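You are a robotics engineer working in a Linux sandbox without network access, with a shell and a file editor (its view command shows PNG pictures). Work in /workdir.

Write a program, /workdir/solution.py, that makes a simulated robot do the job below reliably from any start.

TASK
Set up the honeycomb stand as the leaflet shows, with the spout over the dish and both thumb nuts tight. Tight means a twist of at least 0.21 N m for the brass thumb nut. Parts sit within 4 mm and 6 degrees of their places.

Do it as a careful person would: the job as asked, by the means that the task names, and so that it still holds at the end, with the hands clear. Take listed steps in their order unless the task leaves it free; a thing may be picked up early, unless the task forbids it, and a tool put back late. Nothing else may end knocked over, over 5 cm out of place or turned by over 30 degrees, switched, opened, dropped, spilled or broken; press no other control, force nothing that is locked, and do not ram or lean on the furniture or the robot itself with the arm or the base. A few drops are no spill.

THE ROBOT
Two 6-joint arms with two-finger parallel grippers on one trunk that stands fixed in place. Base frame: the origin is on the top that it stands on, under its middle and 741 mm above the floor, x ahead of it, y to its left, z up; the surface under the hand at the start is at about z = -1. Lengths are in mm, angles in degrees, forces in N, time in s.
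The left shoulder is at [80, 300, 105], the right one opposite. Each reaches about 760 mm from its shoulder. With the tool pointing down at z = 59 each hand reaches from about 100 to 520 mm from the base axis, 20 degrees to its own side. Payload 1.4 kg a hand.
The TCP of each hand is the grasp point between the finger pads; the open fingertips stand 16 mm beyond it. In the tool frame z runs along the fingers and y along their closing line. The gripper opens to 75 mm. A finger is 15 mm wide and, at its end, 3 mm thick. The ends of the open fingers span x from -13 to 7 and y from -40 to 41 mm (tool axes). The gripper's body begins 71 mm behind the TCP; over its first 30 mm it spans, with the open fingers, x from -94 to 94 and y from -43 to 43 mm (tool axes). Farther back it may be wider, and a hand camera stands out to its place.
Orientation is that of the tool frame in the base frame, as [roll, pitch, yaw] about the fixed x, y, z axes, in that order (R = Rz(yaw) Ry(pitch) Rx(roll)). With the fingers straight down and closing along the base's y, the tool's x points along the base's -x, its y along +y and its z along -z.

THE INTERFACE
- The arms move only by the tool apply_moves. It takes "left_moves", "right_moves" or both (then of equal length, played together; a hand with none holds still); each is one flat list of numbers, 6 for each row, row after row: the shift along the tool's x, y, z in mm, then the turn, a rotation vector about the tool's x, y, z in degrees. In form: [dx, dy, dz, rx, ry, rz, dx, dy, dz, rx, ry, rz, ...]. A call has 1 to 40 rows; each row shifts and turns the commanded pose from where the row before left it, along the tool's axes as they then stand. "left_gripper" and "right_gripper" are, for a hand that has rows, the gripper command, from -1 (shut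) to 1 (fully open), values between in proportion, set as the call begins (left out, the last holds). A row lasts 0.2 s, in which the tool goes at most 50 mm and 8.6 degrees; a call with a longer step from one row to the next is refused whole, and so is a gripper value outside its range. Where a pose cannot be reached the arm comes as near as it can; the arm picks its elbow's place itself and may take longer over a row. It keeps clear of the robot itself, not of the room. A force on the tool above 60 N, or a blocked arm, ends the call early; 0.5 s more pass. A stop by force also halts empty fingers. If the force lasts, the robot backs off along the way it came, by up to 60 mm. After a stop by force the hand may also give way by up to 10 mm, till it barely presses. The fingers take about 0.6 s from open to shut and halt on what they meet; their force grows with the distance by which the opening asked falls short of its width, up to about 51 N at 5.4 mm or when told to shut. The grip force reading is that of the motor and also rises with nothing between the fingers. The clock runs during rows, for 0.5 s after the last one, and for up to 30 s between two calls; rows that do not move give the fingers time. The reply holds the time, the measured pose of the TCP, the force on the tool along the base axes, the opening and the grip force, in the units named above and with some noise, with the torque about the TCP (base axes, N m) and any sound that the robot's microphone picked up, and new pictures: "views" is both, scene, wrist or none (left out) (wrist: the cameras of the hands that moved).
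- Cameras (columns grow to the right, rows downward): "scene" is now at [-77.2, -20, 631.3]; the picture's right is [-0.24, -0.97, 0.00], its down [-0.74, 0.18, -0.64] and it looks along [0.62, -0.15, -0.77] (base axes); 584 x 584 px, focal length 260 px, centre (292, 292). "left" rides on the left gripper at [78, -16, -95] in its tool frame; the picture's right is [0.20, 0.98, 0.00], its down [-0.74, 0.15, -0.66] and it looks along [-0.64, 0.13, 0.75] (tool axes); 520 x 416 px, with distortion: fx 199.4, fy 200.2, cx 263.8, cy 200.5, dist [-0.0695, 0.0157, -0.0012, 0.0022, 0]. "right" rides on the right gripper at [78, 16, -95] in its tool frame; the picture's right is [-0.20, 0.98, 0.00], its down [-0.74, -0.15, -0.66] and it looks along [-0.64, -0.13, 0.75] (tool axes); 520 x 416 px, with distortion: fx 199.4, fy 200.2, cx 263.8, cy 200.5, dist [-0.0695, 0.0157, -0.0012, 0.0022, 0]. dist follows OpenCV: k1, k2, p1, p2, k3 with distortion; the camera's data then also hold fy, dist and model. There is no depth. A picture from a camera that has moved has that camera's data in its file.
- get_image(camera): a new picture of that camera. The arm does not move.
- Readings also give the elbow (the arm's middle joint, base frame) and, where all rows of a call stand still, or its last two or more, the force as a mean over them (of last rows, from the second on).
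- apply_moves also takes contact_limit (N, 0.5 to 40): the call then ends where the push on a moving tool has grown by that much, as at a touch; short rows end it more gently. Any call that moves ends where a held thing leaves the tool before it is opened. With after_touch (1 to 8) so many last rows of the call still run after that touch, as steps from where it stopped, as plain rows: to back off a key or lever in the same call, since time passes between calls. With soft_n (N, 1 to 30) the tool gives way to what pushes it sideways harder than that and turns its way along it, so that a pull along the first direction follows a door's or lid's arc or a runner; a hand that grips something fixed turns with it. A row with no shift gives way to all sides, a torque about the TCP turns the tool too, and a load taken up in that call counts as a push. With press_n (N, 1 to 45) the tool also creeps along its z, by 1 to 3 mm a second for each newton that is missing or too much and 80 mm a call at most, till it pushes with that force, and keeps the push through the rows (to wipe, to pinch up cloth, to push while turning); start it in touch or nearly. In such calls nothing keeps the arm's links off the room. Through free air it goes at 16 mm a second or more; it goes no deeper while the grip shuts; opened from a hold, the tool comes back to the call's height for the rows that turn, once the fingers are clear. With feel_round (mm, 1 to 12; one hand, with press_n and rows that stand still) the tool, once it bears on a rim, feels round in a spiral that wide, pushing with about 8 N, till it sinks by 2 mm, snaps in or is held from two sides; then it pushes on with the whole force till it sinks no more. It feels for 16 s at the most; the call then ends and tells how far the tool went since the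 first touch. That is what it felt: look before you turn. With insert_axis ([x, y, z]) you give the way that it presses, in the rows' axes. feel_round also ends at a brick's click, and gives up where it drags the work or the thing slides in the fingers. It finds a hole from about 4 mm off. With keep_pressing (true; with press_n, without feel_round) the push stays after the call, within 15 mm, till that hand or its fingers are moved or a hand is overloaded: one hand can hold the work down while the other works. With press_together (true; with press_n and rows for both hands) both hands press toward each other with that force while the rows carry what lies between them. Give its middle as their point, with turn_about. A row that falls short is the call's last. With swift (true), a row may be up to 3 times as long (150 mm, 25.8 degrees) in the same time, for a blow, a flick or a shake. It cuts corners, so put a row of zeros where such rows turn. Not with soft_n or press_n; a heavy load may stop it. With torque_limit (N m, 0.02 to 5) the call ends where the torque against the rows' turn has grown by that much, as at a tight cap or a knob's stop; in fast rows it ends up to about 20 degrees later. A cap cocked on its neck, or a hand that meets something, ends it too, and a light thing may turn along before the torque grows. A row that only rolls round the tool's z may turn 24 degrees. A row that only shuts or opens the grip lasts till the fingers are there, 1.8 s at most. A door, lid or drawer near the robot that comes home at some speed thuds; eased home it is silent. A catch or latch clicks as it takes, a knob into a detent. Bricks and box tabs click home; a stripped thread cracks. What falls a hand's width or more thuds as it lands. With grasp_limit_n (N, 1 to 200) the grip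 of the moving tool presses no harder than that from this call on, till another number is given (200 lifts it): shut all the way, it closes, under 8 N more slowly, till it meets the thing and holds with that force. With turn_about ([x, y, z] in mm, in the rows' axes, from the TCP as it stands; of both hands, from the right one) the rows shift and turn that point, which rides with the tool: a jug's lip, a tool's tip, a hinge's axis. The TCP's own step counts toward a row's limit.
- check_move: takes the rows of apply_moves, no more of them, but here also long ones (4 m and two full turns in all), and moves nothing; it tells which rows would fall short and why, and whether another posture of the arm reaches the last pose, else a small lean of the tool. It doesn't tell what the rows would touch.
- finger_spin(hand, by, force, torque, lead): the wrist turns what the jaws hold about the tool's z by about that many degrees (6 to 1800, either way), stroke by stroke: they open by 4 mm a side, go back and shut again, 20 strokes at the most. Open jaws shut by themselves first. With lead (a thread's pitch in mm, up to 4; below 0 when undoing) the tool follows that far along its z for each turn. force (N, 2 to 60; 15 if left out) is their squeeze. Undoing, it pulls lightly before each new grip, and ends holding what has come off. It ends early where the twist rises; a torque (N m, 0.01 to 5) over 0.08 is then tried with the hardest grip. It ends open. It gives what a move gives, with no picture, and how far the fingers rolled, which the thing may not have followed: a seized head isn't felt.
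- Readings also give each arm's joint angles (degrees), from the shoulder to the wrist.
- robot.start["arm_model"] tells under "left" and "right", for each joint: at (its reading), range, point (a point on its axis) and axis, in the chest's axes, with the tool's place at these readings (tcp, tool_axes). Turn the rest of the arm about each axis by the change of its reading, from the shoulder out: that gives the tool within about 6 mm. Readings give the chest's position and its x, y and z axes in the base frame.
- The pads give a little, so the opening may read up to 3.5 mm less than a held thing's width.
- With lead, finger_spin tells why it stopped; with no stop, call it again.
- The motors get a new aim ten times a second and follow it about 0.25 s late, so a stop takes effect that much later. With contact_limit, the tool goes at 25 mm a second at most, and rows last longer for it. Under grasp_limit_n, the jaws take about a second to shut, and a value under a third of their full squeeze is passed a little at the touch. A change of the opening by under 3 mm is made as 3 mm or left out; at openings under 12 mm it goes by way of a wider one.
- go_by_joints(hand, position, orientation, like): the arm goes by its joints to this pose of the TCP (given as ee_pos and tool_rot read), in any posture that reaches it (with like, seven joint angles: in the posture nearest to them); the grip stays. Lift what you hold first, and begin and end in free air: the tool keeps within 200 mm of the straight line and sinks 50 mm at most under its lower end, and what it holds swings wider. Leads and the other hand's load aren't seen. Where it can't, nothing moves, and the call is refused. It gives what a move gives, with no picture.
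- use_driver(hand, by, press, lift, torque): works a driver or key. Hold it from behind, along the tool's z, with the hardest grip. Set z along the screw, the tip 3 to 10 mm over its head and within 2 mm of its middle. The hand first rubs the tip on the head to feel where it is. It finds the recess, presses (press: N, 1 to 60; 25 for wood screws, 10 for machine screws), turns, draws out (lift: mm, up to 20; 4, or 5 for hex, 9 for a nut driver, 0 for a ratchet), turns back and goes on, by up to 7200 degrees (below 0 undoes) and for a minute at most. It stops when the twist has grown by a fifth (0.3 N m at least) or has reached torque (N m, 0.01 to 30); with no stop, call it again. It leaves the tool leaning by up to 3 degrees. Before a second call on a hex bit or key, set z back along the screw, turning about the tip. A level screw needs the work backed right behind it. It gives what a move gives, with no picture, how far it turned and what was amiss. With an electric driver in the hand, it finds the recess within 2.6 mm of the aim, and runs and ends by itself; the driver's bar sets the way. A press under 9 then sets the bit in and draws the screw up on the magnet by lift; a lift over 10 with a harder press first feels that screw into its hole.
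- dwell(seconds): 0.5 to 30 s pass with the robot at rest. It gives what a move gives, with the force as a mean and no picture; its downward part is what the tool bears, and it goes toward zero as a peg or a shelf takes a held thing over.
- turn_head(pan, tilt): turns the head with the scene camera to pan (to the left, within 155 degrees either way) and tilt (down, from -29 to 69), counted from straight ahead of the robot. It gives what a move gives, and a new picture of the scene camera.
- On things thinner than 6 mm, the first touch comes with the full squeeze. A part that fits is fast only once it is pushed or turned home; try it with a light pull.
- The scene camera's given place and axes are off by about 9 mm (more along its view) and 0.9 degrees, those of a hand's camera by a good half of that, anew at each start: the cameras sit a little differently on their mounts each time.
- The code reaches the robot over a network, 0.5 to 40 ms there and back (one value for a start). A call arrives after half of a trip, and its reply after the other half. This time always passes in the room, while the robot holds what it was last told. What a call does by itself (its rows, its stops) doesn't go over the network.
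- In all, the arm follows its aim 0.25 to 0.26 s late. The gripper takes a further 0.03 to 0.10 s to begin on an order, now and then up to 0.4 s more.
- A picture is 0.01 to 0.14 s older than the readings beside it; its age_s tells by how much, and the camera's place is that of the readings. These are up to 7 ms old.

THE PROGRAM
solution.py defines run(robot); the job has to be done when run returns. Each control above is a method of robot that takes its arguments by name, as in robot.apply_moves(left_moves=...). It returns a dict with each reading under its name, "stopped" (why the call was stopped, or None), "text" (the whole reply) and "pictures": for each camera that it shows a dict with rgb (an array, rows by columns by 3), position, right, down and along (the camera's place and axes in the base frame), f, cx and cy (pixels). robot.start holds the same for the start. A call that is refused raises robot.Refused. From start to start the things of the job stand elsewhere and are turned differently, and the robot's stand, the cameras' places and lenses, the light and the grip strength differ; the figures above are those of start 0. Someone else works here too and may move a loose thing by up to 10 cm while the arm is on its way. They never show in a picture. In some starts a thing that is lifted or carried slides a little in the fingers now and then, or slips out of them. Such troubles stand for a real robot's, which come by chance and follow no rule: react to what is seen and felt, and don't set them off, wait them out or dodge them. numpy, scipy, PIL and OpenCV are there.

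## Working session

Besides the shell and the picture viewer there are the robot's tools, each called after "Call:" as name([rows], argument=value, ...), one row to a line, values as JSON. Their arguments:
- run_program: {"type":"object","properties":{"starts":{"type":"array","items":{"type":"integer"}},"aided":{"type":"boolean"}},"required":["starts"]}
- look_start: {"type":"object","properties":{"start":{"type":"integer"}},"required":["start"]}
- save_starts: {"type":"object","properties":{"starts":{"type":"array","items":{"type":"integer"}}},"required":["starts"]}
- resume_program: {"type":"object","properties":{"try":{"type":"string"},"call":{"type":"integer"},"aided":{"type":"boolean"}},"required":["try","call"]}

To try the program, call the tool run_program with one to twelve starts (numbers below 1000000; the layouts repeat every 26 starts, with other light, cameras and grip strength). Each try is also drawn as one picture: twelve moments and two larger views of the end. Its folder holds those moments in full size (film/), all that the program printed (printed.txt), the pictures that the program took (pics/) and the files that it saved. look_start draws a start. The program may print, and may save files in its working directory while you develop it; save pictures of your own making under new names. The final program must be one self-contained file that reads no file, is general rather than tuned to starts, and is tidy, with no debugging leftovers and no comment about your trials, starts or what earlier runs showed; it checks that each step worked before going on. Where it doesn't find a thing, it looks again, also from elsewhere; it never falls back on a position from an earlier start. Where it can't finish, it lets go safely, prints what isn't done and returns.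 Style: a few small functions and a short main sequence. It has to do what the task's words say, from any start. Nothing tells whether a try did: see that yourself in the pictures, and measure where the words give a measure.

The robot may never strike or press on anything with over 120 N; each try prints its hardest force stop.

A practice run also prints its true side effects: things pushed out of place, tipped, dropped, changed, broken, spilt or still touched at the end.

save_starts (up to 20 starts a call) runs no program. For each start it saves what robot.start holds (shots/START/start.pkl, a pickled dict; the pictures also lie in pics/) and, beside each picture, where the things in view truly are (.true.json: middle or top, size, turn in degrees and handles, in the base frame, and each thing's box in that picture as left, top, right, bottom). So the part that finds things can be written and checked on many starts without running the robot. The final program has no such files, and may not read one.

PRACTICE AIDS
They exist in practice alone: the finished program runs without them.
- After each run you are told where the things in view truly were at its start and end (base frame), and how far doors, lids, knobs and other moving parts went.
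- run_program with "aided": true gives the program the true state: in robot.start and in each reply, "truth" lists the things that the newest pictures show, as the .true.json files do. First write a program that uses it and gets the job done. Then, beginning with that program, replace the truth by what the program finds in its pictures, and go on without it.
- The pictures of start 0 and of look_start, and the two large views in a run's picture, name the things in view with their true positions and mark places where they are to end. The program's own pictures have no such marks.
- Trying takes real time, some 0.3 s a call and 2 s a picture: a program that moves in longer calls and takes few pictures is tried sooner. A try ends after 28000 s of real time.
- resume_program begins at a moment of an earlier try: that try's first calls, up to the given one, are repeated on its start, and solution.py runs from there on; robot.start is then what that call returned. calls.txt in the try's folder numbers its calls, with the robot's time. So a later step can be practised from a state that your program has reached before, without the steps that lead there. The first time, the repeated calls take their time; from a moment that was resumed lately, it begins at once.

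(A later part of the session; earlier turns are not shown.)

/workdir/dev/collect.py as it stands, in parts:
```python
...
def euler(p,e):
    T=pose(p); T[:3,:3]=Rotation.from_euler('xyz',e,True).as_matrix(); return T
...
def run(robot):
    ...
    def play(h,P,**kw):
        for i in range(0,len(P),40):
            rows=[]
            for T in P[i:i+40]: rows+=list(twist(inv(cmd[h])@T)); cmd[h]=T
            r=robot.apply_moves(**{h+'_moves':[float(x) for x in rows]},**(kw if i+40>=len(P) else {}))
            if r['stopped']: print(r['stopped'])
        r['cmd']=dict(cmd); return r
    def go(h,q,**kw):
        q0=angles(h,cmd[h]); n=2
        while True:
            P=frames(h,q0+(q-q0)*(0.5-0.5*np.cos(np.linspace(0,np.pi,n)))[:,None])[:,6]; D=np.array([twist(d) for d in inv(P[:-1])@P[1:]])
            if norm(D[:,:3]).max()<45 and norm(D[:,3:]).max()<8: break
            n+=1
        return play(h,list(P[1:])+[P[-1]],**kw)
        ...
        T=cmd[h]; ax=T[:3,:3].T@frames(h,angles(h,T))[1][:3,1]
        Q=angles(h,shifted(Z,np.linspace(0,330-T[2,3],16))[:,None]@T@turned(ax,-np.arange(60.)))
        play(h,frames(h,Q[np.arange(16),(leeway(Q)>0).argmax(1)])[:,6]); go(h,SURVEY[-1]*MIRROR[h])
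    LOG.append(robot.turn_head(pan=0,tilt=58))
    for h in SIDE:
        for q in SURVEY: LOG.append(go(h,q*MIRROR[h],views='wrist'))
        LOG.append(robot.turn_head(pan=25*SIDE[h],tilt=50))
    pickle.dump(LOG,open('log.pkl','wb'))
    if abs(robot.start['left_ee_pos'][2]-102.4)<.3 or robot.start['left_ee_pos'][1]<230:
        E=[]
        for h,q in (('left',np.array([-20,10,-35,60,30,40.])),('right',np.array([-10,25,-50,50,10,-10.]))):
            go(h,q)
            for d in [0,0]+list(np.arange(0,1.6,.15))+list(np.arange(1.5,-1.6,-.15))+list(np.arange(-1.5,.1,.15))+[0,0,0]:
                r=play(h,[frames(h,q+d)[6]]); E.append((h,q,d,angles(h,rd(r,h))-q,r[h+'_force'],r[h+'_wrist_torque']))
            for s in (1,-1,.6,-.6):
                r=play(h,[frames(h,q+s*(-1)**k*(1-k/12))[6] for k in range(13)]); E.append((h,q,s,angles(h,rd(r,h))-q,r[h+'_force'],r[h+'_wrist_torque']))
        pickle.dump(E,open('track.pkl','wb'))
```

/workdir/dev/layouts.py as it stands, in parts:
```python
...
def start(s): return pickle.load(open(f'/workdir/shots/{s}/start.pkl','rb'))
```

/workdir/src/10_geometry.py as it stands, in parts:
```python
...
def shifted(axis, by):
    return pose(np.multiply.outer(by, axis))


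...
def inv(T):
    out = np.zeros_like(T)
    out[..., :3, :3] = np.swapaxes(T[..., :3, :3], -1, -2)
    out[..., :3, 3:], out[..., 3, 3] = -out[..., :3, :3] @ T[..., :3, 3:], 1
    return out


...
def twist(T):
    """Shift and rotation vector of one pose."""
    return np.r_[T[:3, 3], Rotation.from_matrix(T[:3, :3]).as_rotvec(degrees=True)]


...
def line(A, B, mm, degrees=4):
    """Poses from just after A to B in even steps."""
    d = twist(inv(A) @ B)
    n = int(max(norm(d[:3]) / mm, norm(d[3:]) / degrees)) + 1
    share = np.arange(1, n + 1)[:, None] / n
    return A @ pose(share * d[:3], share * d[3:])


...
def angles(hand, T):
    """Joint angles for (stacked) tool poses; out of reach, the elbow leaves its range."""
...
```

View /workdir/tmp/a.png

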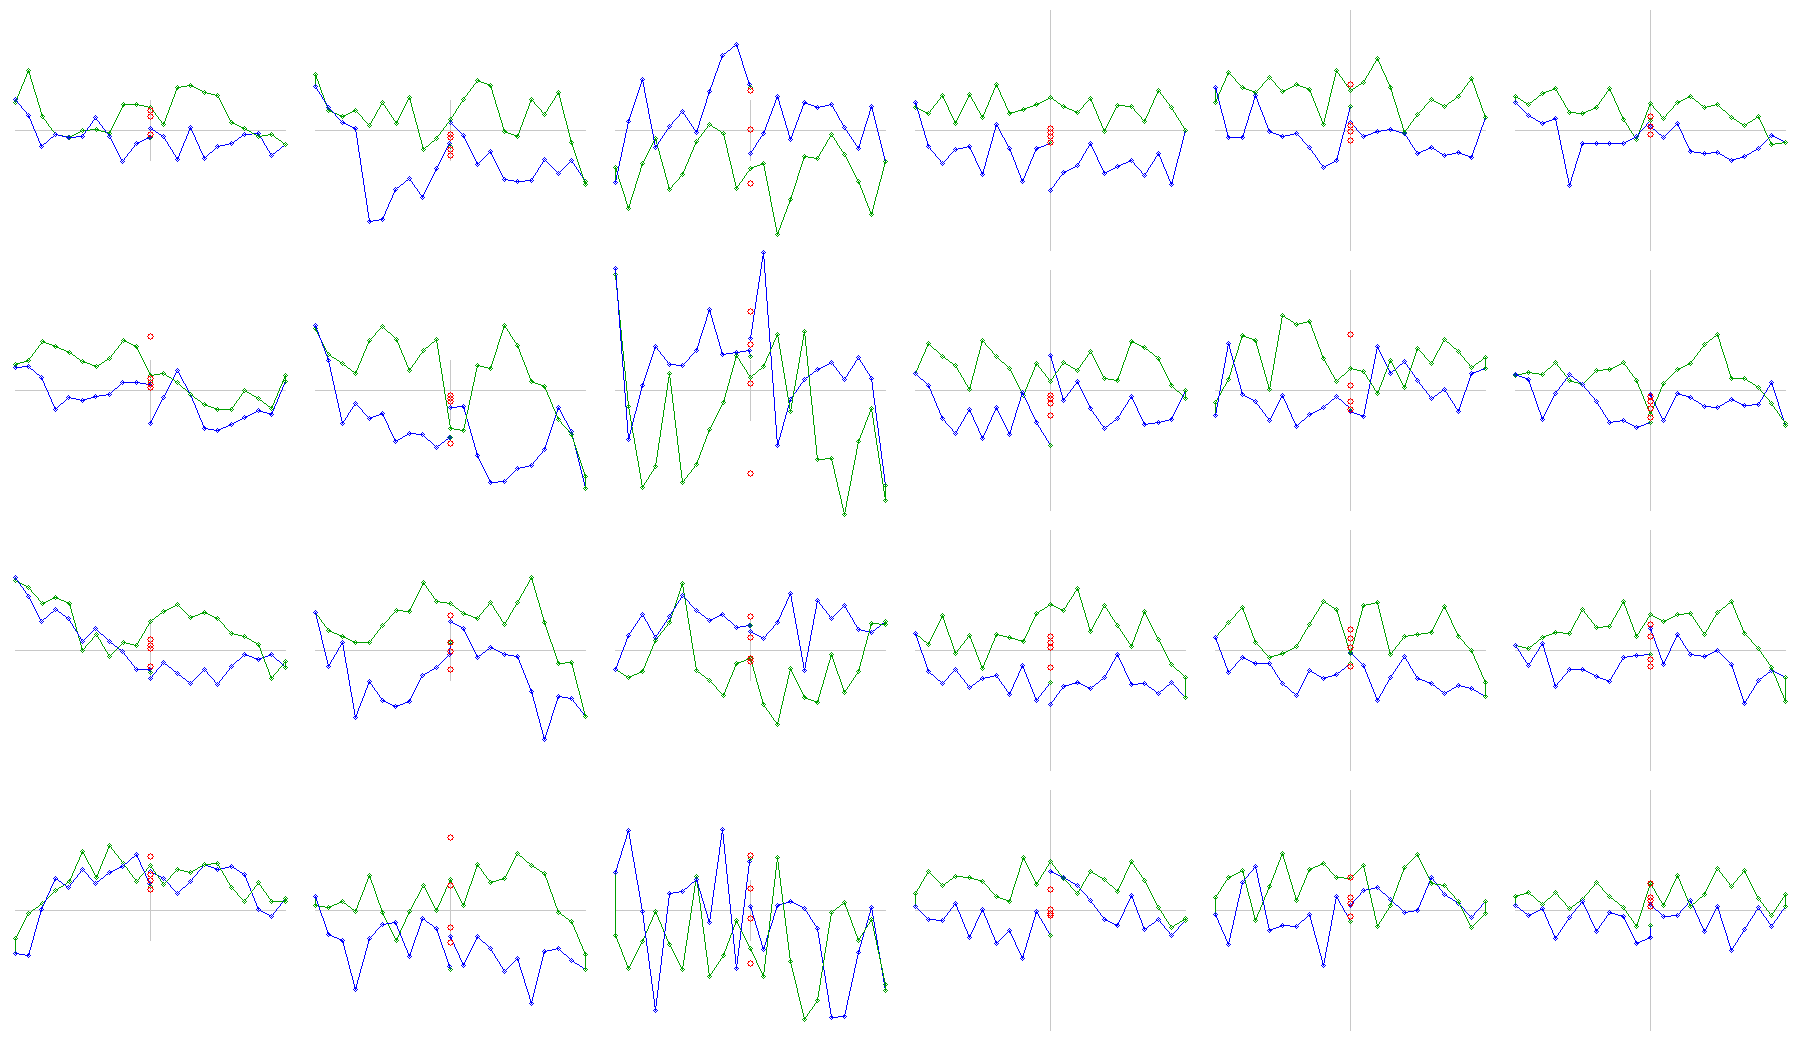

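```bash
cd /workdir; python - <<'E'
s=open('dev/collect.py').read()
s=s[:s.index("    if abs(robot.start['left_ee_pos'][2]")]
s+='''    if [t for t in robot.start['truth'] if 'stand base' in t['name']][0]['centre'][1]<-200:
        import sys; sys.stdout=open('out.txt','w',buffering=1); np.set_printoptions(precision=1,suppress=True,linewidth=250)
        h='left'; T=euler((330,380,60),(180,0,180)); go(h,angles(h,T))
        for step in (.02,.1,.3,1,4):
            E=[]
            for k in range(10): r=play(h,[shifted(Z,-step)@cmd[h]]); E.append((rd(r,h)-cmd[h])[:3,3])
            print(step); print(np.array(E).T); play(h,line(cmd[h],T,20))
        def show(tag,r): print(tag,cmd[h][:3,3],rd(r,h)[:3,3],twist(rd(r,h)@inv(cmd[h]))[3:],r[h+'_force'],r[h+'_wrist_torque'],r['time_s'],r['stopped'])
        show('shut',play(h,[T]*4,left_gripper=-1))
        r=play(h,line(T,shifted(Z,-70)@T,2),contact_limit=6); show('touch',r); print(r['text'][:600]); print([k for k in r if k not in robot.start])
        cmd[h]=rd(r,h); show('still',play(h,[cmd[h]]*3)); show('up',play(h,[shifted(Z,10)@cmd[h]]))
        for k in range(10): show('down',play(h,[shifted(Z,-2)@cmd[h]]*3))
        for k in range(3): show('up',play(h,[shifted(Z,2)@cmd[h]]*3))
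        for k in range(6): show('y',play(h,[shifted(Y,2)@cmd[h]]*3))
        for k in range(6): show('x',play(h,[shifted(X,2)@cmd[h]]*3))
        show('up',play(h,[shifted(Z,20)@cmd[h]]*3))
        r=play(h,[cmd[h]]*10,press_n=6); show('press',r); print(r['text'][:400])
        show('still',play(h,[cmd[h]]*3)); show('up',play(h,[shifted(Z,20)@cmd[h]]*3))
        r=play(h,[cmd[h]]*3,press_n=6,feel_round=3); show('feel',r); print(r['text'][:600])
        show('still',play(h,[cmd[h]]*3)); show('up',play(h,[shifted(Z,20)@cmd[h]]*3))
'''
open('dev/collect.py','w').write(s)
E
cat src/10_geometry.py dev/collect.py > solution.py
```

```text
(no output)
```

Call:
run_program(starts=[57,6,33,8,36,11,12,13,43,19,22,24], aided=true)

```text
start 57: the program ran to its end; ended at 246 s after 123 calls; force stops 0; side effects: none; picture: runs/009_start57/film.png
truly, at the start (base frame, mm): honeycomb stand base middle [319.0, -240.0, 15.0], turned 13.0 degrees; grooved post middle [92.0, -31.0, 103.0], turned -72.0 degrees; grooved post middle [206.0, 24.0, 103.0], turned 140.0 degrees; honey dish middle [187.0, -638.0, 15.0], turned -50.0 degrees; honey gutter middle [422.0, -507.0, 9.0], turned -100.0 degrees; honeycomb frame middle [454.0, 8.0, 54.0], turned -102.0 degrees; top bar middle [318.0, -594.0, 4.0], turned -91.0 degrees; brass thumb nut middle [191.0, -482.0, 6.0], turned 127.0 degrees; post holder middle [316.0, 104.0, 12.0], turned -96.0 degrees; honeycomb stand leaflet middle [630.0, -222.0, 131.0], turned -96.0 degrees; comb holder middle [454.0, 8.0, 9.0], turned -102.0 degrees
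truly, at the end (base frame, mm): honeycomb stand base middle [319.0, -240.0, 15.0], turned 13.0 degrees; grooved post middle [92.0, -31.0, 103.0], turned -72.0 degrees; grooved post middle [206.0, 24.0, 103.0], turned 140.0 degrees; honey gutter middle [422.0, -507.0, 9.0], turned -100.0 degrees; honeycomb frame middle [454.0, 8.0, 54.0], turned -102.0 degrees; top bar middle [318.0, -594.0, 4.0], turned -91.0 degrees; post holder middle [316.0, 104.0, 12.0], turned -96.0 degrees; honeycomb stand leaflet middle [630.0, -222.0, 131.0], turned -96.0 degrees; comb holder middle [454.0, 8.0, 9.0], turned -102.0 degrees

start 6: the program ran to its end; ended at 135 s after 31 calls; force stops 0; side effects: none; picture: runs/009_start6/film.png
truly, at the start (base frame, mm): honeycomb stand base middle [367.0, 262.0, 8.0], turned -97.0 degrees; grooved post middle [369.0, 529.0, 95.0], turned 44.0 degrees; grooved post middle [281.0, 662.0, 95.0], turned -79.0 degrees; honey dish middle [207.0, -104.0, 8.0], turned -93.0 degrees; honey gutter middle [500.0, -158.0, 2.0], turned 103.0 degrees; honeycomb frame middle [498.0, 550.0, 47.0], turned -91.0 degrees; top bar middle [199.0, 47.0, -3.0], turned -180.0 degrees; brass thumb nut middle [233.0, 239.0, -1.0], turned -115.0 degrees; brass thumb nut middle [360.0, -231.0, -1.0], turned 132.0 degrees; honeycomb stand leaflet middle [642.0, 196.0, 123.0], turned -91.0 degrees; comb holder middle [498.0, 550.0, 2.0], turned -91.0 degrees; post holder middle [254.0, 571.0, 5.0], turned -91.0 degrees
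truly, at the end (base frame, mm): honeycomb stand base middle [367.0, 262.0, 8.0], turned -97.0 degrees; grooved post middle [369.0, 529.0, 95.0], turned 44.0 degrees; grooved post middle [281.0, 662.0, 95.0], turned -79.0 degrees; honey dish middle [207.0, -104.0, 8.0], turned -93.0 degrees; honey gutter middle [500.0, -158.0, 2.0], turned 103.0 degrees; honeycomb frame middle [498.0, 550.0, 47.0], turned -91.0 degrees; top bar middle [199.0, 47.0, -3.0], turned -180.0 degrees; brass thumb nut middle [233.0, 239.0, -1.0], turned -115.0 degrees; brass thumb nut middle [360.0, -231.0, -1.0], turned 132.0 degrees; honeycomb stand leaflet middle [642.0, 196.0, 123.0], turned -91.0 degrees; post holder middle [254.0, 571.0, 5.0], turned -91.0 degrees; comb holder middle [498.0, 550.0, 2.0], turned -91.0 degrees

start 33: the program ran to its end; ended at 135 s after 31 calls; force stops 0; side effects: none; picture: runs/009_start33/film.png
truly, at the start (base frame, mm): honeycomb stand base middle [320.0, 96.0, 8.0], turned -96.0 degrees; grooved post middle [382.0, 329.0, 96.0], turned 29.0 degrees; grooved post middle [176.0, 181.0, 96.0], turned 136.0 degrees; honey dish middle [232.0, -162.0, 8.0], turned 71.0 degrees; honey gutter middle [491.0, -327.0, 2.0], turned -85.0 degrees; honeycomb frame middle [471.0, 409.0, 47.0], turned -97.0 degrees; top bar middle [328.0, -202.0, -3.0], turned 72.0 degrees; brass thumb nut middle [483.0, 83.0, -1.0], turned 39.0 degrees; brass thumb nut middle [446.0, -174.0, -1.0], turned -166.0 degrees; post holder middle [317.0, 373.0, 5.0], turned 85.0 degrees; comb holder middle [471.0, 409.0, 2.0], turned -97.0 degrees; honeycomb stand leaflet middle [632.0, 60.0, 124.0], turned -94.0 degrees
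truly, at the end (base frame, mm): honeycomb stand base middle [320.0, 96.0, 8.0], turned -96.0 degrees; grooved post middle [382.0, 329.0, 96.0], turned 29.0 degrees; grooved post middle [176.0, 181.0, 96.0], turned 136.0 degrees; honey dish middle [232.0, -162.0, 8.0], turned 71.0 degrees; honey gutter middle [491.0, -327.0, 2.0], turned -85.0 degrees; honeycomb frame middle [471.0, 409.0, 47.0], turned -97.0 degrees; top bar middle [328.0, -202.0, -3.0], turned 72.0 degrees; brass thumb nut middle [483.0, 83.0, -1.0], turned 39.0 degrees; brass thumb nut middle [446.0, -174.0, -1.0], turned -166.0 degrees; post holder middle [317.0, 373.0, 5.0], turned 85.0 degrees; comb holder middle [471.0, 409.0, 2.0], turned -97.0 degrees; honeycomb stand leaflet middle [632.0, 60.0, 124.0], turned -94.0 degrees

start 8: the program ran to its end; ended at 135 s after 31 calls; force stops 0; side effects: none; picture: runs/009_start8/film.png
truly, at the start (base frame, mm): honeycomb stand base middle [294.0, 35.0, 8.0], turned 10.0 degrees; grooved post middle [193.0, 445.0, 95.0], turned 124.0 degrees; grooved post middle [468.0, 310.0, 95.0], turned -170.0 degrees; honey dish middle [212.0, -231.0, 8.0], turned 88.0 degrees; honey gutter middle [425.0, -267.0, 2.0], turned -95.0 degrees; honeycomb frame middle [355.0, 269.0, 47.0], turned -75.0 degrees; top bar middle [317.0, -207.0, -3.0], turned -81.0 degrees; brass thumb nut middle [170.0, -144.0, -1.0], turned -77.0 degrees; brass thumb nut middle [527.0, -344.0, -1.0], turned 111.0 degrees; comb holder middle [355.0, 269.0, 2.0], turned -75.0 degrees; post holder middle [224.0, 317.0, 5.0], turned -85.0 degrees; honeycomb stand leaflet middle [584.0, 38.0, 124.0], turned -86.0 degrees
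truly, at the end (base frame, mm): honeycomb stand base middle [294.0, 35.0, 8.0], turned 10.0 degrees; grooved post middle [193.0, 445.0, 95.0], turned 124.0 degrees; grooved post middle [468.0, 310.0, 95.0], turned -170.0 degrees; honey dish middle [212.0, -231.0, 8.0], turned 88.0 degrees; honey gutter middle [425.0, -267.0, 2.0], turned -95.0 degrees; honeycomb frame middle [355.0, 269.0, 47.0], turned -75.0 degrees; top bar middle [317.0, -207.0, -3.0], turned -81.0 degrees; brass thumb nut middle [170.0, -144.0, -1.0], turned -77.0 degrees; brass thumb nut middle [527.0, -344.0, -1.0], turned 111.0 degrees; comb holder middle [355.0, 269.0, 2.0], turned -75.0 degrees; post holder middle [224.0, 317.0, 5.0], turned -85.0 degrees; honeycomb stand leaflet middle [584.0, 38.0, 124.0], turned -86.0 degrees

start 36: the program ran to its end; ended at 135 s after 31 calls; force stops 0; side effects: none; picture: runs/009_start36/film.png
truly, at the start (base frame, mm): honeycomb stand base middle [257.0, 110.0, 12.0], turned 5.0 degrees; grooved post middle [273.0, 520.0, 99.0], turned -52.0 degrees; grooved post middle [448.0, 180.0, 99.0], turned 23.0 degrees; honey dish middle [220.0, -210.0, 12.0], turned -170.0 degrees; honey gutter middle [557.0, -210.0, 6.0], turned -152.0 degrees; honeycomb frame middle [435.0, 373.0, 51.0], turned -75.0 degrees; top bar middle [372.0, -229.0, 1.0], turned -87.0 degrees; brass thumb nut middle [372.0, -49.0, 3.0], turned -8.0 degrees; brass thumb nut middle [238.0, -49.0, 3.0], turned 161.0 degrees; comb holder middle [435.0, 373.0, 6.0], turned -75.0 degrees; post holder middle [266.0, 395.0, 35.0], turned -85.0 degrees; honeycomb stand leaflet middle [641.0, 115.0, 127.0], turned -83.0 degrees
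truly, at the end (base frame, mm): honeycomb stand base middle [257.0, 110.0, 12.0], turned 5.0 degrees; grooved post middle [273.0, 520.0, 99.0], turned -52.0 degrees; grooved post middle [448.0, 180.0, 99.0], turned 23.0 degrees; honey dish middle [220.0, -210.0, 12.0], turned -170.0 degrees; honey gutter middle [557.0, -210.0, 6.0], turned -152.0 degrees; honeycomb frame middle [435.0, 373.0, 51.0], turned -75.0 degrees; top bar middle [372.0, -229.0, 1.0], turned -87.0 degrees; brass thumb nut middle [372.0, -49.0, 3.0], turned -8.0 degrees; brass thumb nut middle [238.0, -49.0, 3.0], turned 161.0 degrees; post holder middle [266.0, 395.0, 35.0], turned -85.0 degrees; comb holder middle [435.0, 373.0, 6.0], turned -75.0 degrees; honeycomb stand leaflet middle [641.0, 115.0, 127.0], turned -83.0 degrees

start 11: the program ran to its end; ended at 135 s after 31 calls; force stops 0; side effects: none; picture: runs/009_start11/film.png
truly, at the start (base frame, mm): honeycomb stand base middle [389.0, -26.0, 8.0], turned 85.0 degrees; grooved post middle [203.0, 22.0, 96.0], turned -122.0 degrees; grooved post middle [381.0, 255.0, 96.0], turned 31.0 degrees; honey dish middle [239.0, -139.0, 8.0], turned 147.0 degrees; honey gutter middle [455.0, -319.0, 2.0], turned -86.0 degrees; honeycomb frame middle [469.0, 316.0, 47.0], turned -86.0 degrees; top bar middle [280.0, -368.0, -3.0], turned -102.0 degrees; brass thumb nut middle [581.0, -386.0, -1.0], turned 143.0 degrees; brass thumb nut middle [123.0, -194.0, -1.0], turned 122.0 degrees; post holder middle [293.0, 270.0, 5.0], turned -89.0 degrees; comb holder middle [469.0, 316.0, 2.0], turned -86.0 degrees; honeycomb stand leaflet middle [621.0, -69.0, 124.0], turned -91.0 degrees
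truly, at the end (base frame, mm): honeycomb stand base middle [389.0, -26.0, 8.0], turned 85.0 degrees; grooved post middle [203.0, 22.0, 96.0], turned -122.0 degrees; grooved post middle [381.0, 255.0, 96.0], turned 31.0 degrees; honey dish middle [239.0, -139.0, 8.0], turned 147.0 degrees; honey gutter middle [455.0, -319.0, 2.0], turned -86.0 degrees; honeycomb frame middle [469.0, 316.0, 47.0], turned -86.0 degrees; top bar middle [280.0, -368.0, -3.0], turned -102.0 degrees; brass thumb nut middle [581.0, -386.0, -1.0], turned 143.0 degrees; brass thumb nut middle [123.0, -194.0, -1.0], turned 122.0 degrees; post holder middle [293.0, 270.0, 5.0], turned -89.0 degrees; comb holder middle [469.0, 316.0, 2.0], turned -86.0 degrees; honeycomb stand leaflet middle [621.0, -69.0, 124.0], turned -91.0 degrees

start 12: the program ran to its end; ended at 136 s after 31 calls; force stops 0; side effects: none; picture: runs/009_start12/film.png
truly, at the start (base frame, mm): honeycomb stand base middle [324.0, -63.0, 9.0], turned -10.0 degrees; grooved post middle [544.0, 190.0, 96.0], turned 53.0 degrees; grooved post middle [157.0, 148.0, 96.0], turned -3.0 degrees; honey gutter middle [663.0, -477.0, 3.0], turned -36.0 degrees; honeycomb frame middle [440.0, 223.0, 48.0], turned -83.0 degrees; top bar middle [305.0, -376.0, -2.0], turned -105.0 degrees; brass thumb nut middle [413.0, -321.0, 0.0], turned 136.0 degrees; brass thumb nut middle [488.0, -259.0, 0.0], turned -79.0 degrees; comb holder middle [440.0, 223.0, 3.0], turned -83.0 degrees; post holder middle [312.0, 178.0, 6.0], turned -86.0 degrees; honeycomb stand leaflet middle [636.0, -139.0, 124.0], turned -79.0 degrees
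truly, at the end (base frame, mm): honeycomb stand base middle [324.0, -63.0, 9.0], turned -10.0 degrees; grooved post middle [544.0, 190.0, 96.0], turned 53.0 degrees; grooved post middle [157.0, 148.0, 96.0], turned -3.0 degrees; honey dish middle [164.0, -388.0, 9.0], turned -158.0 degrees; honey gutter middle [663.0, -477.0, 3.0], turned -36.0 degrees; honeycomb frame middle [440.0, 223.0, 48.0], turned -83.0 degrees; top bar middle [305.0, -376.0, -2.0], turned -105.0 degrees; brass thumb nut middle [413.0, -321.0, 0.0], turned 136.0 degrees; brass thumb nut middle [488.0, -259.0, 0.0], turned -79.0 degrees; post holder middle [312.0, 178.0, 6.0], turned -86.0 degrees; comb holder middle [440.0, 223.0, 3.0], turned -83.0 degrees; honeycomb stand leaflet middle [636.0, -139.0, 124.0], turned -79.0 degrees

start 13: the program ran to its end; ended at 136 s after 31 calls; force stops 0; side effects: none; picture: runs/009_start13/film.png
truly, at the start (base frame, mm): honeycomb stand base middle [270.0, 117.0, 15.0], turned 92.0 degrees; grooved post middle [182.0, 337.0, 103.0], turned -15.0 degrees; grooved post middle [364.0, 342.0, 103.0], turned -149.0 degrees; honey dish middle [299.0, -268.0, 15.0], turned 28.0 degrees; honey gutter middle [526.0, -202.0, 9.0], turned -168.0 degrees; honeycomb frame middle [448.0, 435.0, 54.0], turned -79.0 degrees; top bar middle [374.0, -215.0, 4.0], turned -88.0 degrees; brass thumb nut middle [421.0, -391.0, 6.0], turned -4.0 degrees; brass thumb nut middle [226.0, -83.0, 6.0], turned 175.0 degrees; post holder middle [278.0, 384.0, 12.0], turned -86.0 degrees; comb holder middle [448.0, 435.0, 9.0], turned -79.0 degrees
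truly, at the end (base frame, mm): honeycomb stand base middle [270.0, 117.0, 15.0], turned 92.0 degrees; grooved post middle [182.0, 337.0, 103.0], turned -15.0 degrees; grooved post middle [364.0, 342.0, 103.0], turned -149.0 degrees; honey dish middle [299.0, -268.0, 15.0], turned 28.0 degrees; honey gutter middle [526.0, -202.0, 9.0], turned -168.0 degrees; honeycomb frame middle [448.0, 435.0, 54.0], turned -79.0 degrees; top bar middle [374.0, -215.0, 4.0], turned -88.0 degrees; brass thumb nut middle [421.0, -391.0, 6.0], turned -4.0 degrees; brass thumb nut middle [226.0, -83.0, 6.0], turned 175.0 degrees; post holder middle [278.0, 384.0, 12.0], turned -86.0 degrees; comb holder middle [448.0, 435.0, 9.0], turned -79.0 degrees; honeycomb stand leaflet middle [642.0, 120.0, 131.0], turned -86.0 degrees

start 43: the program ran to its end; ended at 136 s after 31 calls; force stops 0; side effects: none; picture: runs/009_start43/film.png
truly, at the start (base frame, mm): honeycomb stand base middle [227.0, 42.0, 14.0], turned 134.0 degrees; grooved post middle [433.0, 29.0, 102.0], turned 119.0 degrees; grooved post middle [346.0, 354.0, 102.0], turned -2.0 degrees; honey dish middle [242.0, -186.0, 15.0], turned 14.0 degrees; honey gutter middle [531.0, -333.0, 8.0], turned -85.0 degrees; honeycomb frame middle [458.0, 295.0, 53.0], turned -85.0 degrees; top bar middle [347.0, -314.0, 3.0], turned -91.0 degrees; brass thumb nut middle [487.0, -57.0, 5.0], turned -97.0 degrees; brass thumb nut middle [488.0, -123.0, 5.0], turned 127.0 degrees; comb holder middle [458.0, 295.0, 8.0], turned -85.0 degrees; post holder middle [275.0, 306.0, 37.0], turned -84.0 degrees; honeycomb stand leaflet middle [648.0, 51.0, 130.0], turned -83.0 degrees
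truly, at the end (base frame, mm): honeycomb stand base middle [227.0, 42.0, 14.0], turned 134.0 degrees; grooved post middle [433.0, 29.0, 102.0], turned 119.0 degrees; grooved post middle [346.0, 354.0, 102.0], turned -2.0 degrees; honey dish middle [242.0, -186.0, 15.0], turned 14.0 degrees; honey gutter middle [531.0, -333.0, 8.0], turned -85.0 degrees; honeycomb frame middle [458.0, 295.0, 53.0], turned -85.0 degrees; top bar middle [347.0, -314.0, 3.0], turned -91.0 degrees; brass thumb nut middle [487.0, -57.0, 5.0], turned -97.0 degrees; brass thumb nut middle [488.0, -123.0, 5.0], turned 127.0 degrees; post holder middle [275.0, 306.0, 37.0], turned -84.0 degrees; comb holder middle [458.0, 295.0, 8.0], turned -85.0 degrees; honeycomb stand leaflet middle [648.0, 51.0, 130.0], turned -83.0 degrees

start 19: the program ran to its end; ended at 135 s after 31 calls; force stops 0; side effects: none; picture: runs/009_start19/film.png
truly, at the start (base frame, mm): honeycomb stand base middle [302.0, 86.0, 11.0], turned 90.0 degrees; grooved post middle [177.0, 482.0, 99.0], turned 66.0 degrees; grooved post middle [357.0, 556.0, 99.0], turned -110.0 degrees; honey dish middle [87.0, -121.0, 12.0], turned 172.0 degrees; honey gutter middle [569.0, -234.0, 5.0], turned -12.0 degrees; honeycomb frame middle [476.0, 414.0, 50.0], turned -87.0 degrees; top bar middle [279.0, -215.0, 0.0], turned 100.0 degrees; brass thumb nut middle [170.0, 76.0, 2.0], turned 24.0 degrees; brass thumb nut middle [437.0, 201.0, 2.0], turned 19.0 degrees; comb holder middle [476.0, 414.0, 5.0], turned -87.0 degrees; post holder middle [294.0, 417.0, 8.0], turned -91.0 degrees; honeycomb stand leaflet middle [638.0, 123.0, 127.0], turned -91.0 degrees
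truly, at the end (base frame, mm): honeycomb stand base middle [302.0, 86.0, 11.0], turned 90.0 degrees; grooved post middle [177.0, 482.0, 99.0], turned 66.0 degrees; grooved post middle [357.0, 556.0, 99.0], turned -110.0 degrees; honey dish middle [87.0, -121.0, 12.0], turned 172.0 degrees; honey gutter middle [569.0, -234.0, 5.0], turned -12.0 degrees; honeycomb frame middle [476.0, 414.0, 50.0], turned -87.0 degrees; top bar middle [279.0, -215.0, 0.0], turned 100.0 degrees; brass thumb nut middle [170.0, 76.0, 2.0], turned 24.0 degrees; brass thumb nut middle [437.0, 201.0, 2.0], turned 19.0 degrees; post holder middle [294.0, 417.0, 8.0], turned -91.0 degrees; comb holder middle [476.0, 414.0, 5.0], turned -87.0 degrees; honeycomb stand leaflet middle [638.0, 123.0, 127.0], turned -91.0 degrees

start 22: the program ran to its end; ended at 135 s after 31 calls; force stops 0; side effects: none; picture: runs/009_start22/film.png
truly, at the start (base frame, mm): honeycomb stand base middle [388.0, 107.0, 11.0], turned -102.0 degrees; grooved post middle [425.0, 591.0, 99.0], turned 129.0 degrees; grooved post middle [536.0, 212.0, 99.0], turned 63.0 degrees; honey dish middle [258.0, -275.0, 11.0], turned -114.0 degrees; honey gutter middle [458.0, -225.0, 5.0], turned -124.0 degrees; honeycomb frame middle [533.0, 428.0, 50.0], turned -96.0 degrees; top bar middle [152.0, 83.0, 0.0], turned -86.0 degrees; brass thumb nut middle [520.0, 22.0, 2.0], turned -169.0 degrees; brass thumb nut middle [223.0, -101.0, 2.0], turned 51.0 degrees; post holder middle [358.0, 442.0, 8.0], turned 85.0 degrees; comb holder middle [533.0, 428.0, 5.0], turned -96.0 degrees; honeycomb stand leaflet middle [675.0, 124.0, 127.0], turned -95.0 degrees
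truly, at the end (base frame, mm): honeycomb stand base middle [388.0, 107.0, 11.0], turned -102.0 degrees; grooved post middle [425.0, 591.0, 99.0], turned 129.0 degrees; grooved post middle [536.0, 212.0, 99.0], turned 63.0 degrees; honey dish middle [258.0, -275.0, 11.0], turned -114.0 degrees; honey gutter middle [458.0, -225.0, 5.0], turned -124.0 degrees; honeycomb frame middle [533.0, 428.0, 50.0], turned -96.0 degrees; top bar middle [152.0, 83.0, 0.0], turned -86.0 degrees; brass thumb nut middle [520.0, 22.0, 2.0], turned -169.0 degrees; brass thumb nut middle [223.0, -101.0, 2.0], turned 51.0 degrees; post holder middle [358.0, 442.0, 8.0], turned 85.0 degrees; comb holder middle [533.0, 428.0, 5.0], turned -96.0 degrees; honeycomb stand leaflet middle [675.0, 124.0, 127.0], turned -95.0 degrees

start 24: the program ran to its end; ended at 135 s after 31 calls; force stops 0; side effects: none; picture: runs/009_start24/film.png
truly, at the start (base frame, mm): honeycomb stand base middle [473.0, 82.0, 11.0], turned -145.0 degrees; grooved post middle [449.0, 426.0, 99.0], turned -174.0 degrees; grooved post middle [650.0, 73.0, 99.0], turned 122.0 degrees; honey dish middle [90.0, -54.0, 11.0], turned -161.0 degrees; honey gutter middle [268.0, -212.0, 5.0], turned 61.0 degrees; honeycomb frame middle [741.0, 260.0, 50.0], turned -144.0 degrees; top bar middle [200.0, -92.0, 0.0], turned -146.0 degrees; brass thumb nut middle [326.0, 213.0, 2.0], turned -41.0 degrees; brass thumb nut middle [150.0, 206.0, 2.0], turned 94.0 degrees; post holder middle [629.0, 344.0, 8.0], turned 40.0 degrees; honeycomb stand leaflet middle [664.0, -84.0, 127.0], turned -139.0 degrees; egg pan leaflet middle [735.0, -304.0, 127.0], turned 40.0 degrees; comb holder middle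 [741.0, 260.0, 5.0], turned -144.0 degrees; slotted bridge middle [666.0, -578.0, -1.0], turned 40.0 degrees
truly, at the end (base frame, mm): honeycomb stand base middle [473.0, 82.0, 11.0], turned -145.0 degrees; grooved post middle [449.0, 426.0, 99.0], turned -174.0 degrees; grooved post middle [650.0, 73.0, 99.0], turned 122.0 degrees; honey dish middle [90.0, -54.0, 11.0], turned -161.0 degrees; honey gutter middle [268.0, -212.0, 5.0], turned 61.0 degrees; honeycomb frame middle [741.0, 260.0, 50.0], turned -144.0 degrees; top bar middle [200.0, -92.0, 0.0], turned -146.0 degrees; brass thumb nut middle [326.0, 213.0, 2.0], turned -41.0 degrees; brass thumb nut middle [150.0, 206.0, 2.0], turned 94.0 degrees; post holder middle [629.0, 344.0, 8.0], turned 40.0 degrees
```

```bash
cd /workdir; cat runs/*start57/out.txt
```

```text
0.02
[[1.  1.  1.  1.  1.  1.  1.  1.  1.  1. ]
 [0.  0.  0.  0.  0.  0.  0.  0.  0.  0. ]
 [2.2 2.2 2.3 2.3 2.3 2.3 2.3 2.4 2.4 2.4]]
0.1
[[ 0.8  0.9  0.4  1.3  1.2  1.2  1.2  0.6  0.6  0.6]
 [ 0.1 -0.8 -0.7 -0.7 -0.7 -0.7 -0.7 -0.2 -0.3 -0.7]
 [ 2.4  2.1  1.7  1.6  1.7  1.8  1.9  2.1  2.2  2.3]]
0.3
[[ 0.6  0.6  0.6  0.6  0.6  0.9  0.8  0.5  0.1  0.6]
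 [-0.7 -0.7 -0.7 -0.7 -0.7 -0.6 -0.7 -0.6 -0.6 -0.6]
 [ 1.6  1.9  2.2  2.5  2.8  2.9  3.1  3.2  3.   2.7]]
1
[[ 0.   0.6  0.9  0.   0.4  1.  -0.1 -0.1  0.9  1.4]
 [-1.  -0.7 -0.8  0.1  0.4 -0.9 -1.  -0.8 -0.8 -0.8]
 [ 0.9  1.8  2.3  2.4  3.1  2.9  1.8  2.6  2.2  2.3]]
4
[[ 1.   2.1  2.   1.3  1.5  2.   1.5  0.7  1.5  1.2]
 [-0.3 -0.6 -0.3  0.3 -0.2 -0.1 -0.3 -0.4  0.  -0.1]
 [ 0.4  1.6  2.5  2.6  2.6  3.3  3.1  2.8  2.8  3.6]]
shut [330. 380.  60.] [331.9 380.8  58.8] [-0.2 -0.   0.1] [0.4, -0.2, 0.0] [-0.02, 0.01, 0.01] 182.8 None
stopped in row 30 (left hand): the force on the tool changed by as much as was asked; the commanded pose now lies on the row's line, as far along as the tool got
touch [330. 380. -10.] [329.9 380.6  14. ] [-0.2 -0.1  0.1] [1.7, -0.1, 2.4] [0.02, 0.03, -0.02] 189.3 stopped in row 30 (left hand): the force on the tool changed by as much as was asked; the commanded pose now lies on the row's line, as far along as the tool got
time_s: 189.3
left_ee_pos: [329.9, 380.6, 14.0]
left_tool_rot: [-179.8, 0.1, -179.9]
left_force: [1.7, -0.1, 2.4]
left_wrist_torque: [0.02, 0.03, -0.02]
left_gripper_width: 0.0
left_grip_force: 38.1
left_joint angles: [-14.5, 16.3, 0.0, 111.8, 51.9, 89.8, -14.4]
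left_elbow: [151.1, 324.1, 358.1]
right_ee_pos: [349.5, -282.2, 324.8]
right_tool_rot: [154.4, -37.0, 80.8]
right_force: [-0.3, 0.2, -0.1]
right_wrist_torque: [-0.03, 0.02, -0.04]
right_gripper_width: 75.0
right_grip_force: 0.0
right_joint angles: [-25.5, -10.0, 0.0, 84.7, 85.3, 50.1, 89.7]
right_elbow: [37.1, -288.9, 365.1]
left joint
["left joints allow a turn about the tool's z of", 'stopped in row 30 (left hand)', 'cmd']
still [329.9 380.6  14. ] [329.8 380.2  14. ] [-0.   0.1 -0.1] [0.0, -0.5, -0.4] [0.01, 0.01, -0.04] 190.4 None
up [329.9 380.6  24. ] [329.4 380.2  19.8] [-0.1  0.5  0. ] [0.3, -1.5, -0.2] [0.02, -0.03, 0.02] 191.1 None
down [329.9 380.6  22. ] [329.6 380.4  19.7] [-0.1  0.4  0. ] [0.1, 0.8, -0.3] [0.02, -0.02, 0.02] 192.3 None
down [329.9 380.6  20. ] [330.2 380.3  19.5] [-0.1  0.3 -0.1] [0.5, 0.3, -0.5] [-0.02, -0.01, 0.0] 193.4 None
down [329.9 380.6  18. ] [329.9 380.3  17.7] [-0.   0.1 -0.1] [1.4, 0.1, -0.2] [0.05, 0.01, -0.01] 194.5 None
down [329.9 380.6  16. ] [330.2 380.1  16.6] [-0.  -0.  -0.1] [0.4, 0.5, -0.4] [-0.03, -0.01, 0.02] 195.6 None
down [329.9 380.6  14. ] [331.1 380.9  15.6] [ 0.1 -0.2  0. ] [0.7, -0.6, 0.1] [-0.01, -0.01, -0.03] 196.8 None
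down [329.9 380.6  12. ] [331.5 381.2  14. ] [ 0.  -0.1  0. ] [1.1, -0.2, 2.2] [0.03, 0.04, -0.05] 197.9 None
down [329.9 380.6  10. ] [331.6 381.3  13.9] [ 0.1 -0.1  0. ] [0.2, 0.5, 3.6] [0.0, 0.02, 0.01] 199.0 None
down [329.9 380.6   8. ] [331.7 381.1  13.8] [ 0.1 -0.2  0. ] [1.6, -0.6, 4.8] [0.03, 0.07, -0.02] 200.1 None
down [329.9 380.6   6. ] [331.6 381.3  13.7] [ 0.1 -0.2  0. ] [0.7, -0.5, 5.2] [0.04, 0.0, 0.04] 201.2 None
down [329.9 380.6   4. ] [331.7 381.   13.6] [ 0.1 -0.2  0. ] [1.5, -0.2, 5.8] [-0.02, 0.05, 0.0] 202.4 None
up [329.9 380.6   6. ] [331.6 381.2  13.7] [ 0.1 -0.2  0. ] [1.7, -0.5, 5.1] [0.02, 0.06, -0.03] 203.5 None
up [329.9 380.6   8. ] [331.8 380.7  13.8] [ 0.1 -0.2 -0.1] [-0.7, 0.1, 4.1] [-0.02, -0.02, -0.01] 204.6 None
up [329.9 380.6  10. ] [331.6 381.1  13.9] [ 0.1 -0.2  0. ] [1.5, -0.4, 4.1] [0.0, 0.06, -0.02] 205.7 None
y [329.9 382.6  10. ] [331.5 381.6  13.9] [ 0.1 -0.2  0.1] [0.2, -0.7, 3.2] [0.01, 0.02, -0.01] 206.9 None
y [329.9 384.6  10. ] [331.6 382.1  13.9] [-0.3 -0.3  0.1] [0.8, -0.9, 6.2] [-0.03, 0.06, 0.0] 208.0 None
y [329.9 386.6  10. ] [331.5 382.3  13.9] [-0.6 -0.3  0.2] [-0.9, -1.9, 4.3] [0.01, -0.03, 0.0] 209.1 None
y [329.9 388.6  10. ] [331.4 382.6  13.9] [-1.  -0.4  0.2] [-0.2, -2.3, 5.6] [0.0, 0.04, 0.01] 210.2 None
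y [329.9 390.6  10. ] [331.1 383.2  13.5] [-1.2 -0.4  0.3] [0.1, -1.6, 1.5] [-0.02, -0.01, 0.05] 211.4 None
y [329.9 392.6  10. ] [331.1 383.5  13.9] [-1.5 -0.3  0.2] [-0.7, -1.7, 2.1] [-0.03, 0.03, 0.03] 212.5 None
x [331.9 392.6  10. ] [331.3 383.6  13.9] [-1.5 -0.   0.2] [-1.3, -2.5, 2.5] [-0.07, -0.01, 0.08] 213.6 None
x [333.9 392.6  10. ] [331.5 383.5  13.9] [-1.6  0.3  0.2] [-1.3, -1.3, 2.6] [-0.05, -0.03, 0.04] 214.7 None
x [335.9 392.6  10. ] [331.9 383.6  13.8] [-1.7  0.7  0.2] [-1.3, -1.3, 1.8] [-0.04, -0.03, -0.03] 215.9 None
x [337.9 392.6  10. ] [332.  383.6  13.8] [-1.8  1.   0.2] [-1.6, -1.5, 1.8] [-0.04, -0.07, -0.01] 217.0 None
x [339.9 392.6  10. ] [332.3 383.6  13.9] [-1.9  1.5  0.2] [-1.7, -1.9, 2.1] [-0.04, -0.01, 0.02] 218.1 None
x [341.9 392.6  10. ] [332.4 383.5  14. ] [-2.   1.9  0.1] [-1.2, -1.2, 2.1] [-0.05, 0.02, 0.02] 219.2 None
up [341.9 392.6  30. ] [341.7 389.1  28.5] [-0.5  0.4 -0.1] [-0.8, -0.1, -0.4] [-0.05, 0.0, 0.02] 220.4 None
press [341.9 392.6  30. ] [343.9 389.9  13.8] [-0.3 -0.3 -0.2] [0.0, -1.0, 5.4] [-0.01, -0.02, 0.02] 222.9 None
time_s: 222.9
left_ee_pos: [343.9, 389.9, 13.8]
left_tool_rot: [-179.5, 0.4, 179.9]
left_force: [0.0, -1.0, 5.4]
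left_mean force: [0.58, -0.32, 2.74]
left_wrist_torque: [-0.01, -0.02, 0.02]
left_gripper_width: 0.0
left_grip_force: 38.5
left_joint angles: [-15.6, 19.3, 0.0, 107.8, 52.6, 89.4, -15.7]
left_elbow: [163.1, 329.1, 353.9]
right_ee_pos: [349.5, -282.2, 324.8]
right_tool_rot: [154.4, -37.0
still [341.9 392.6  30. ] [343.9 389.9  13.8] [-0.3 -0.3 -0.2] [0.7, -0.9, 5.0] [0.0, 0.03, 0.01] 224.0 None
up [341.9 392.6  50. ] [340.1 390.4  22.8] [-0.3  0.7 -0.2] [0.0, -0.3, -1.2] [-0.05, -0.04, 0.05] 225.1 None
feel [341.9 392.6  50. ] [343.4 390.3  13.7] [ 0.8 -0.7 -0.7] [1.4, 0.1, 7.7] [0.01, 0.11, 0.02] 243.2 None
time_s: 243.2
left_ee_pos: [343.4, 390.3, 13.7]
left_tool_rot: [179.4, 0.8, 179.4]
left_force: [1.4, 0.1, 7.7]
left_mean force: [0.17, -0.76, 6.69]
left_wrist_torque: [0.01, 0.11, 0.02]
left_gripper_width: 0.0
left_grip_force: 38.5
left_joint angles: [-15.2, 18.7, 0.0, 108.7, 51.7, 90.4, -15.7]
left_elbow: [161.0, 326.8, 354.8]
right_ee_pos: [349.5, -282.2, 324.8]
right_tool_rot: [154.4, -37.0, 80.8]
right_force: [0.2, 0.0, 0.8]
right_mean force: [-0.05, -0.06, 0.01]
right_wrist_torque: [0.02, 0.01, -0.02]
right_gripper_width: 75.0
right_grip_force: 0.1
right_joint angles: [-25.5, -10.0, 0.0, 
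still [341.9 392.6  50. ] [343.4 390.3  13.6] [ 0.8 -0.7 -0.6] [0.3, -0.6, 7.9] [0.01, 0.05, 0.01] 244.4 None
up [341.9 392.6  70. ] [339.  388.1  20.5] [ 0.3  0.6 -0.1] [0.0, -0.2, -1.3] [0.03, 0.02, 0.05] 245.5 None
```

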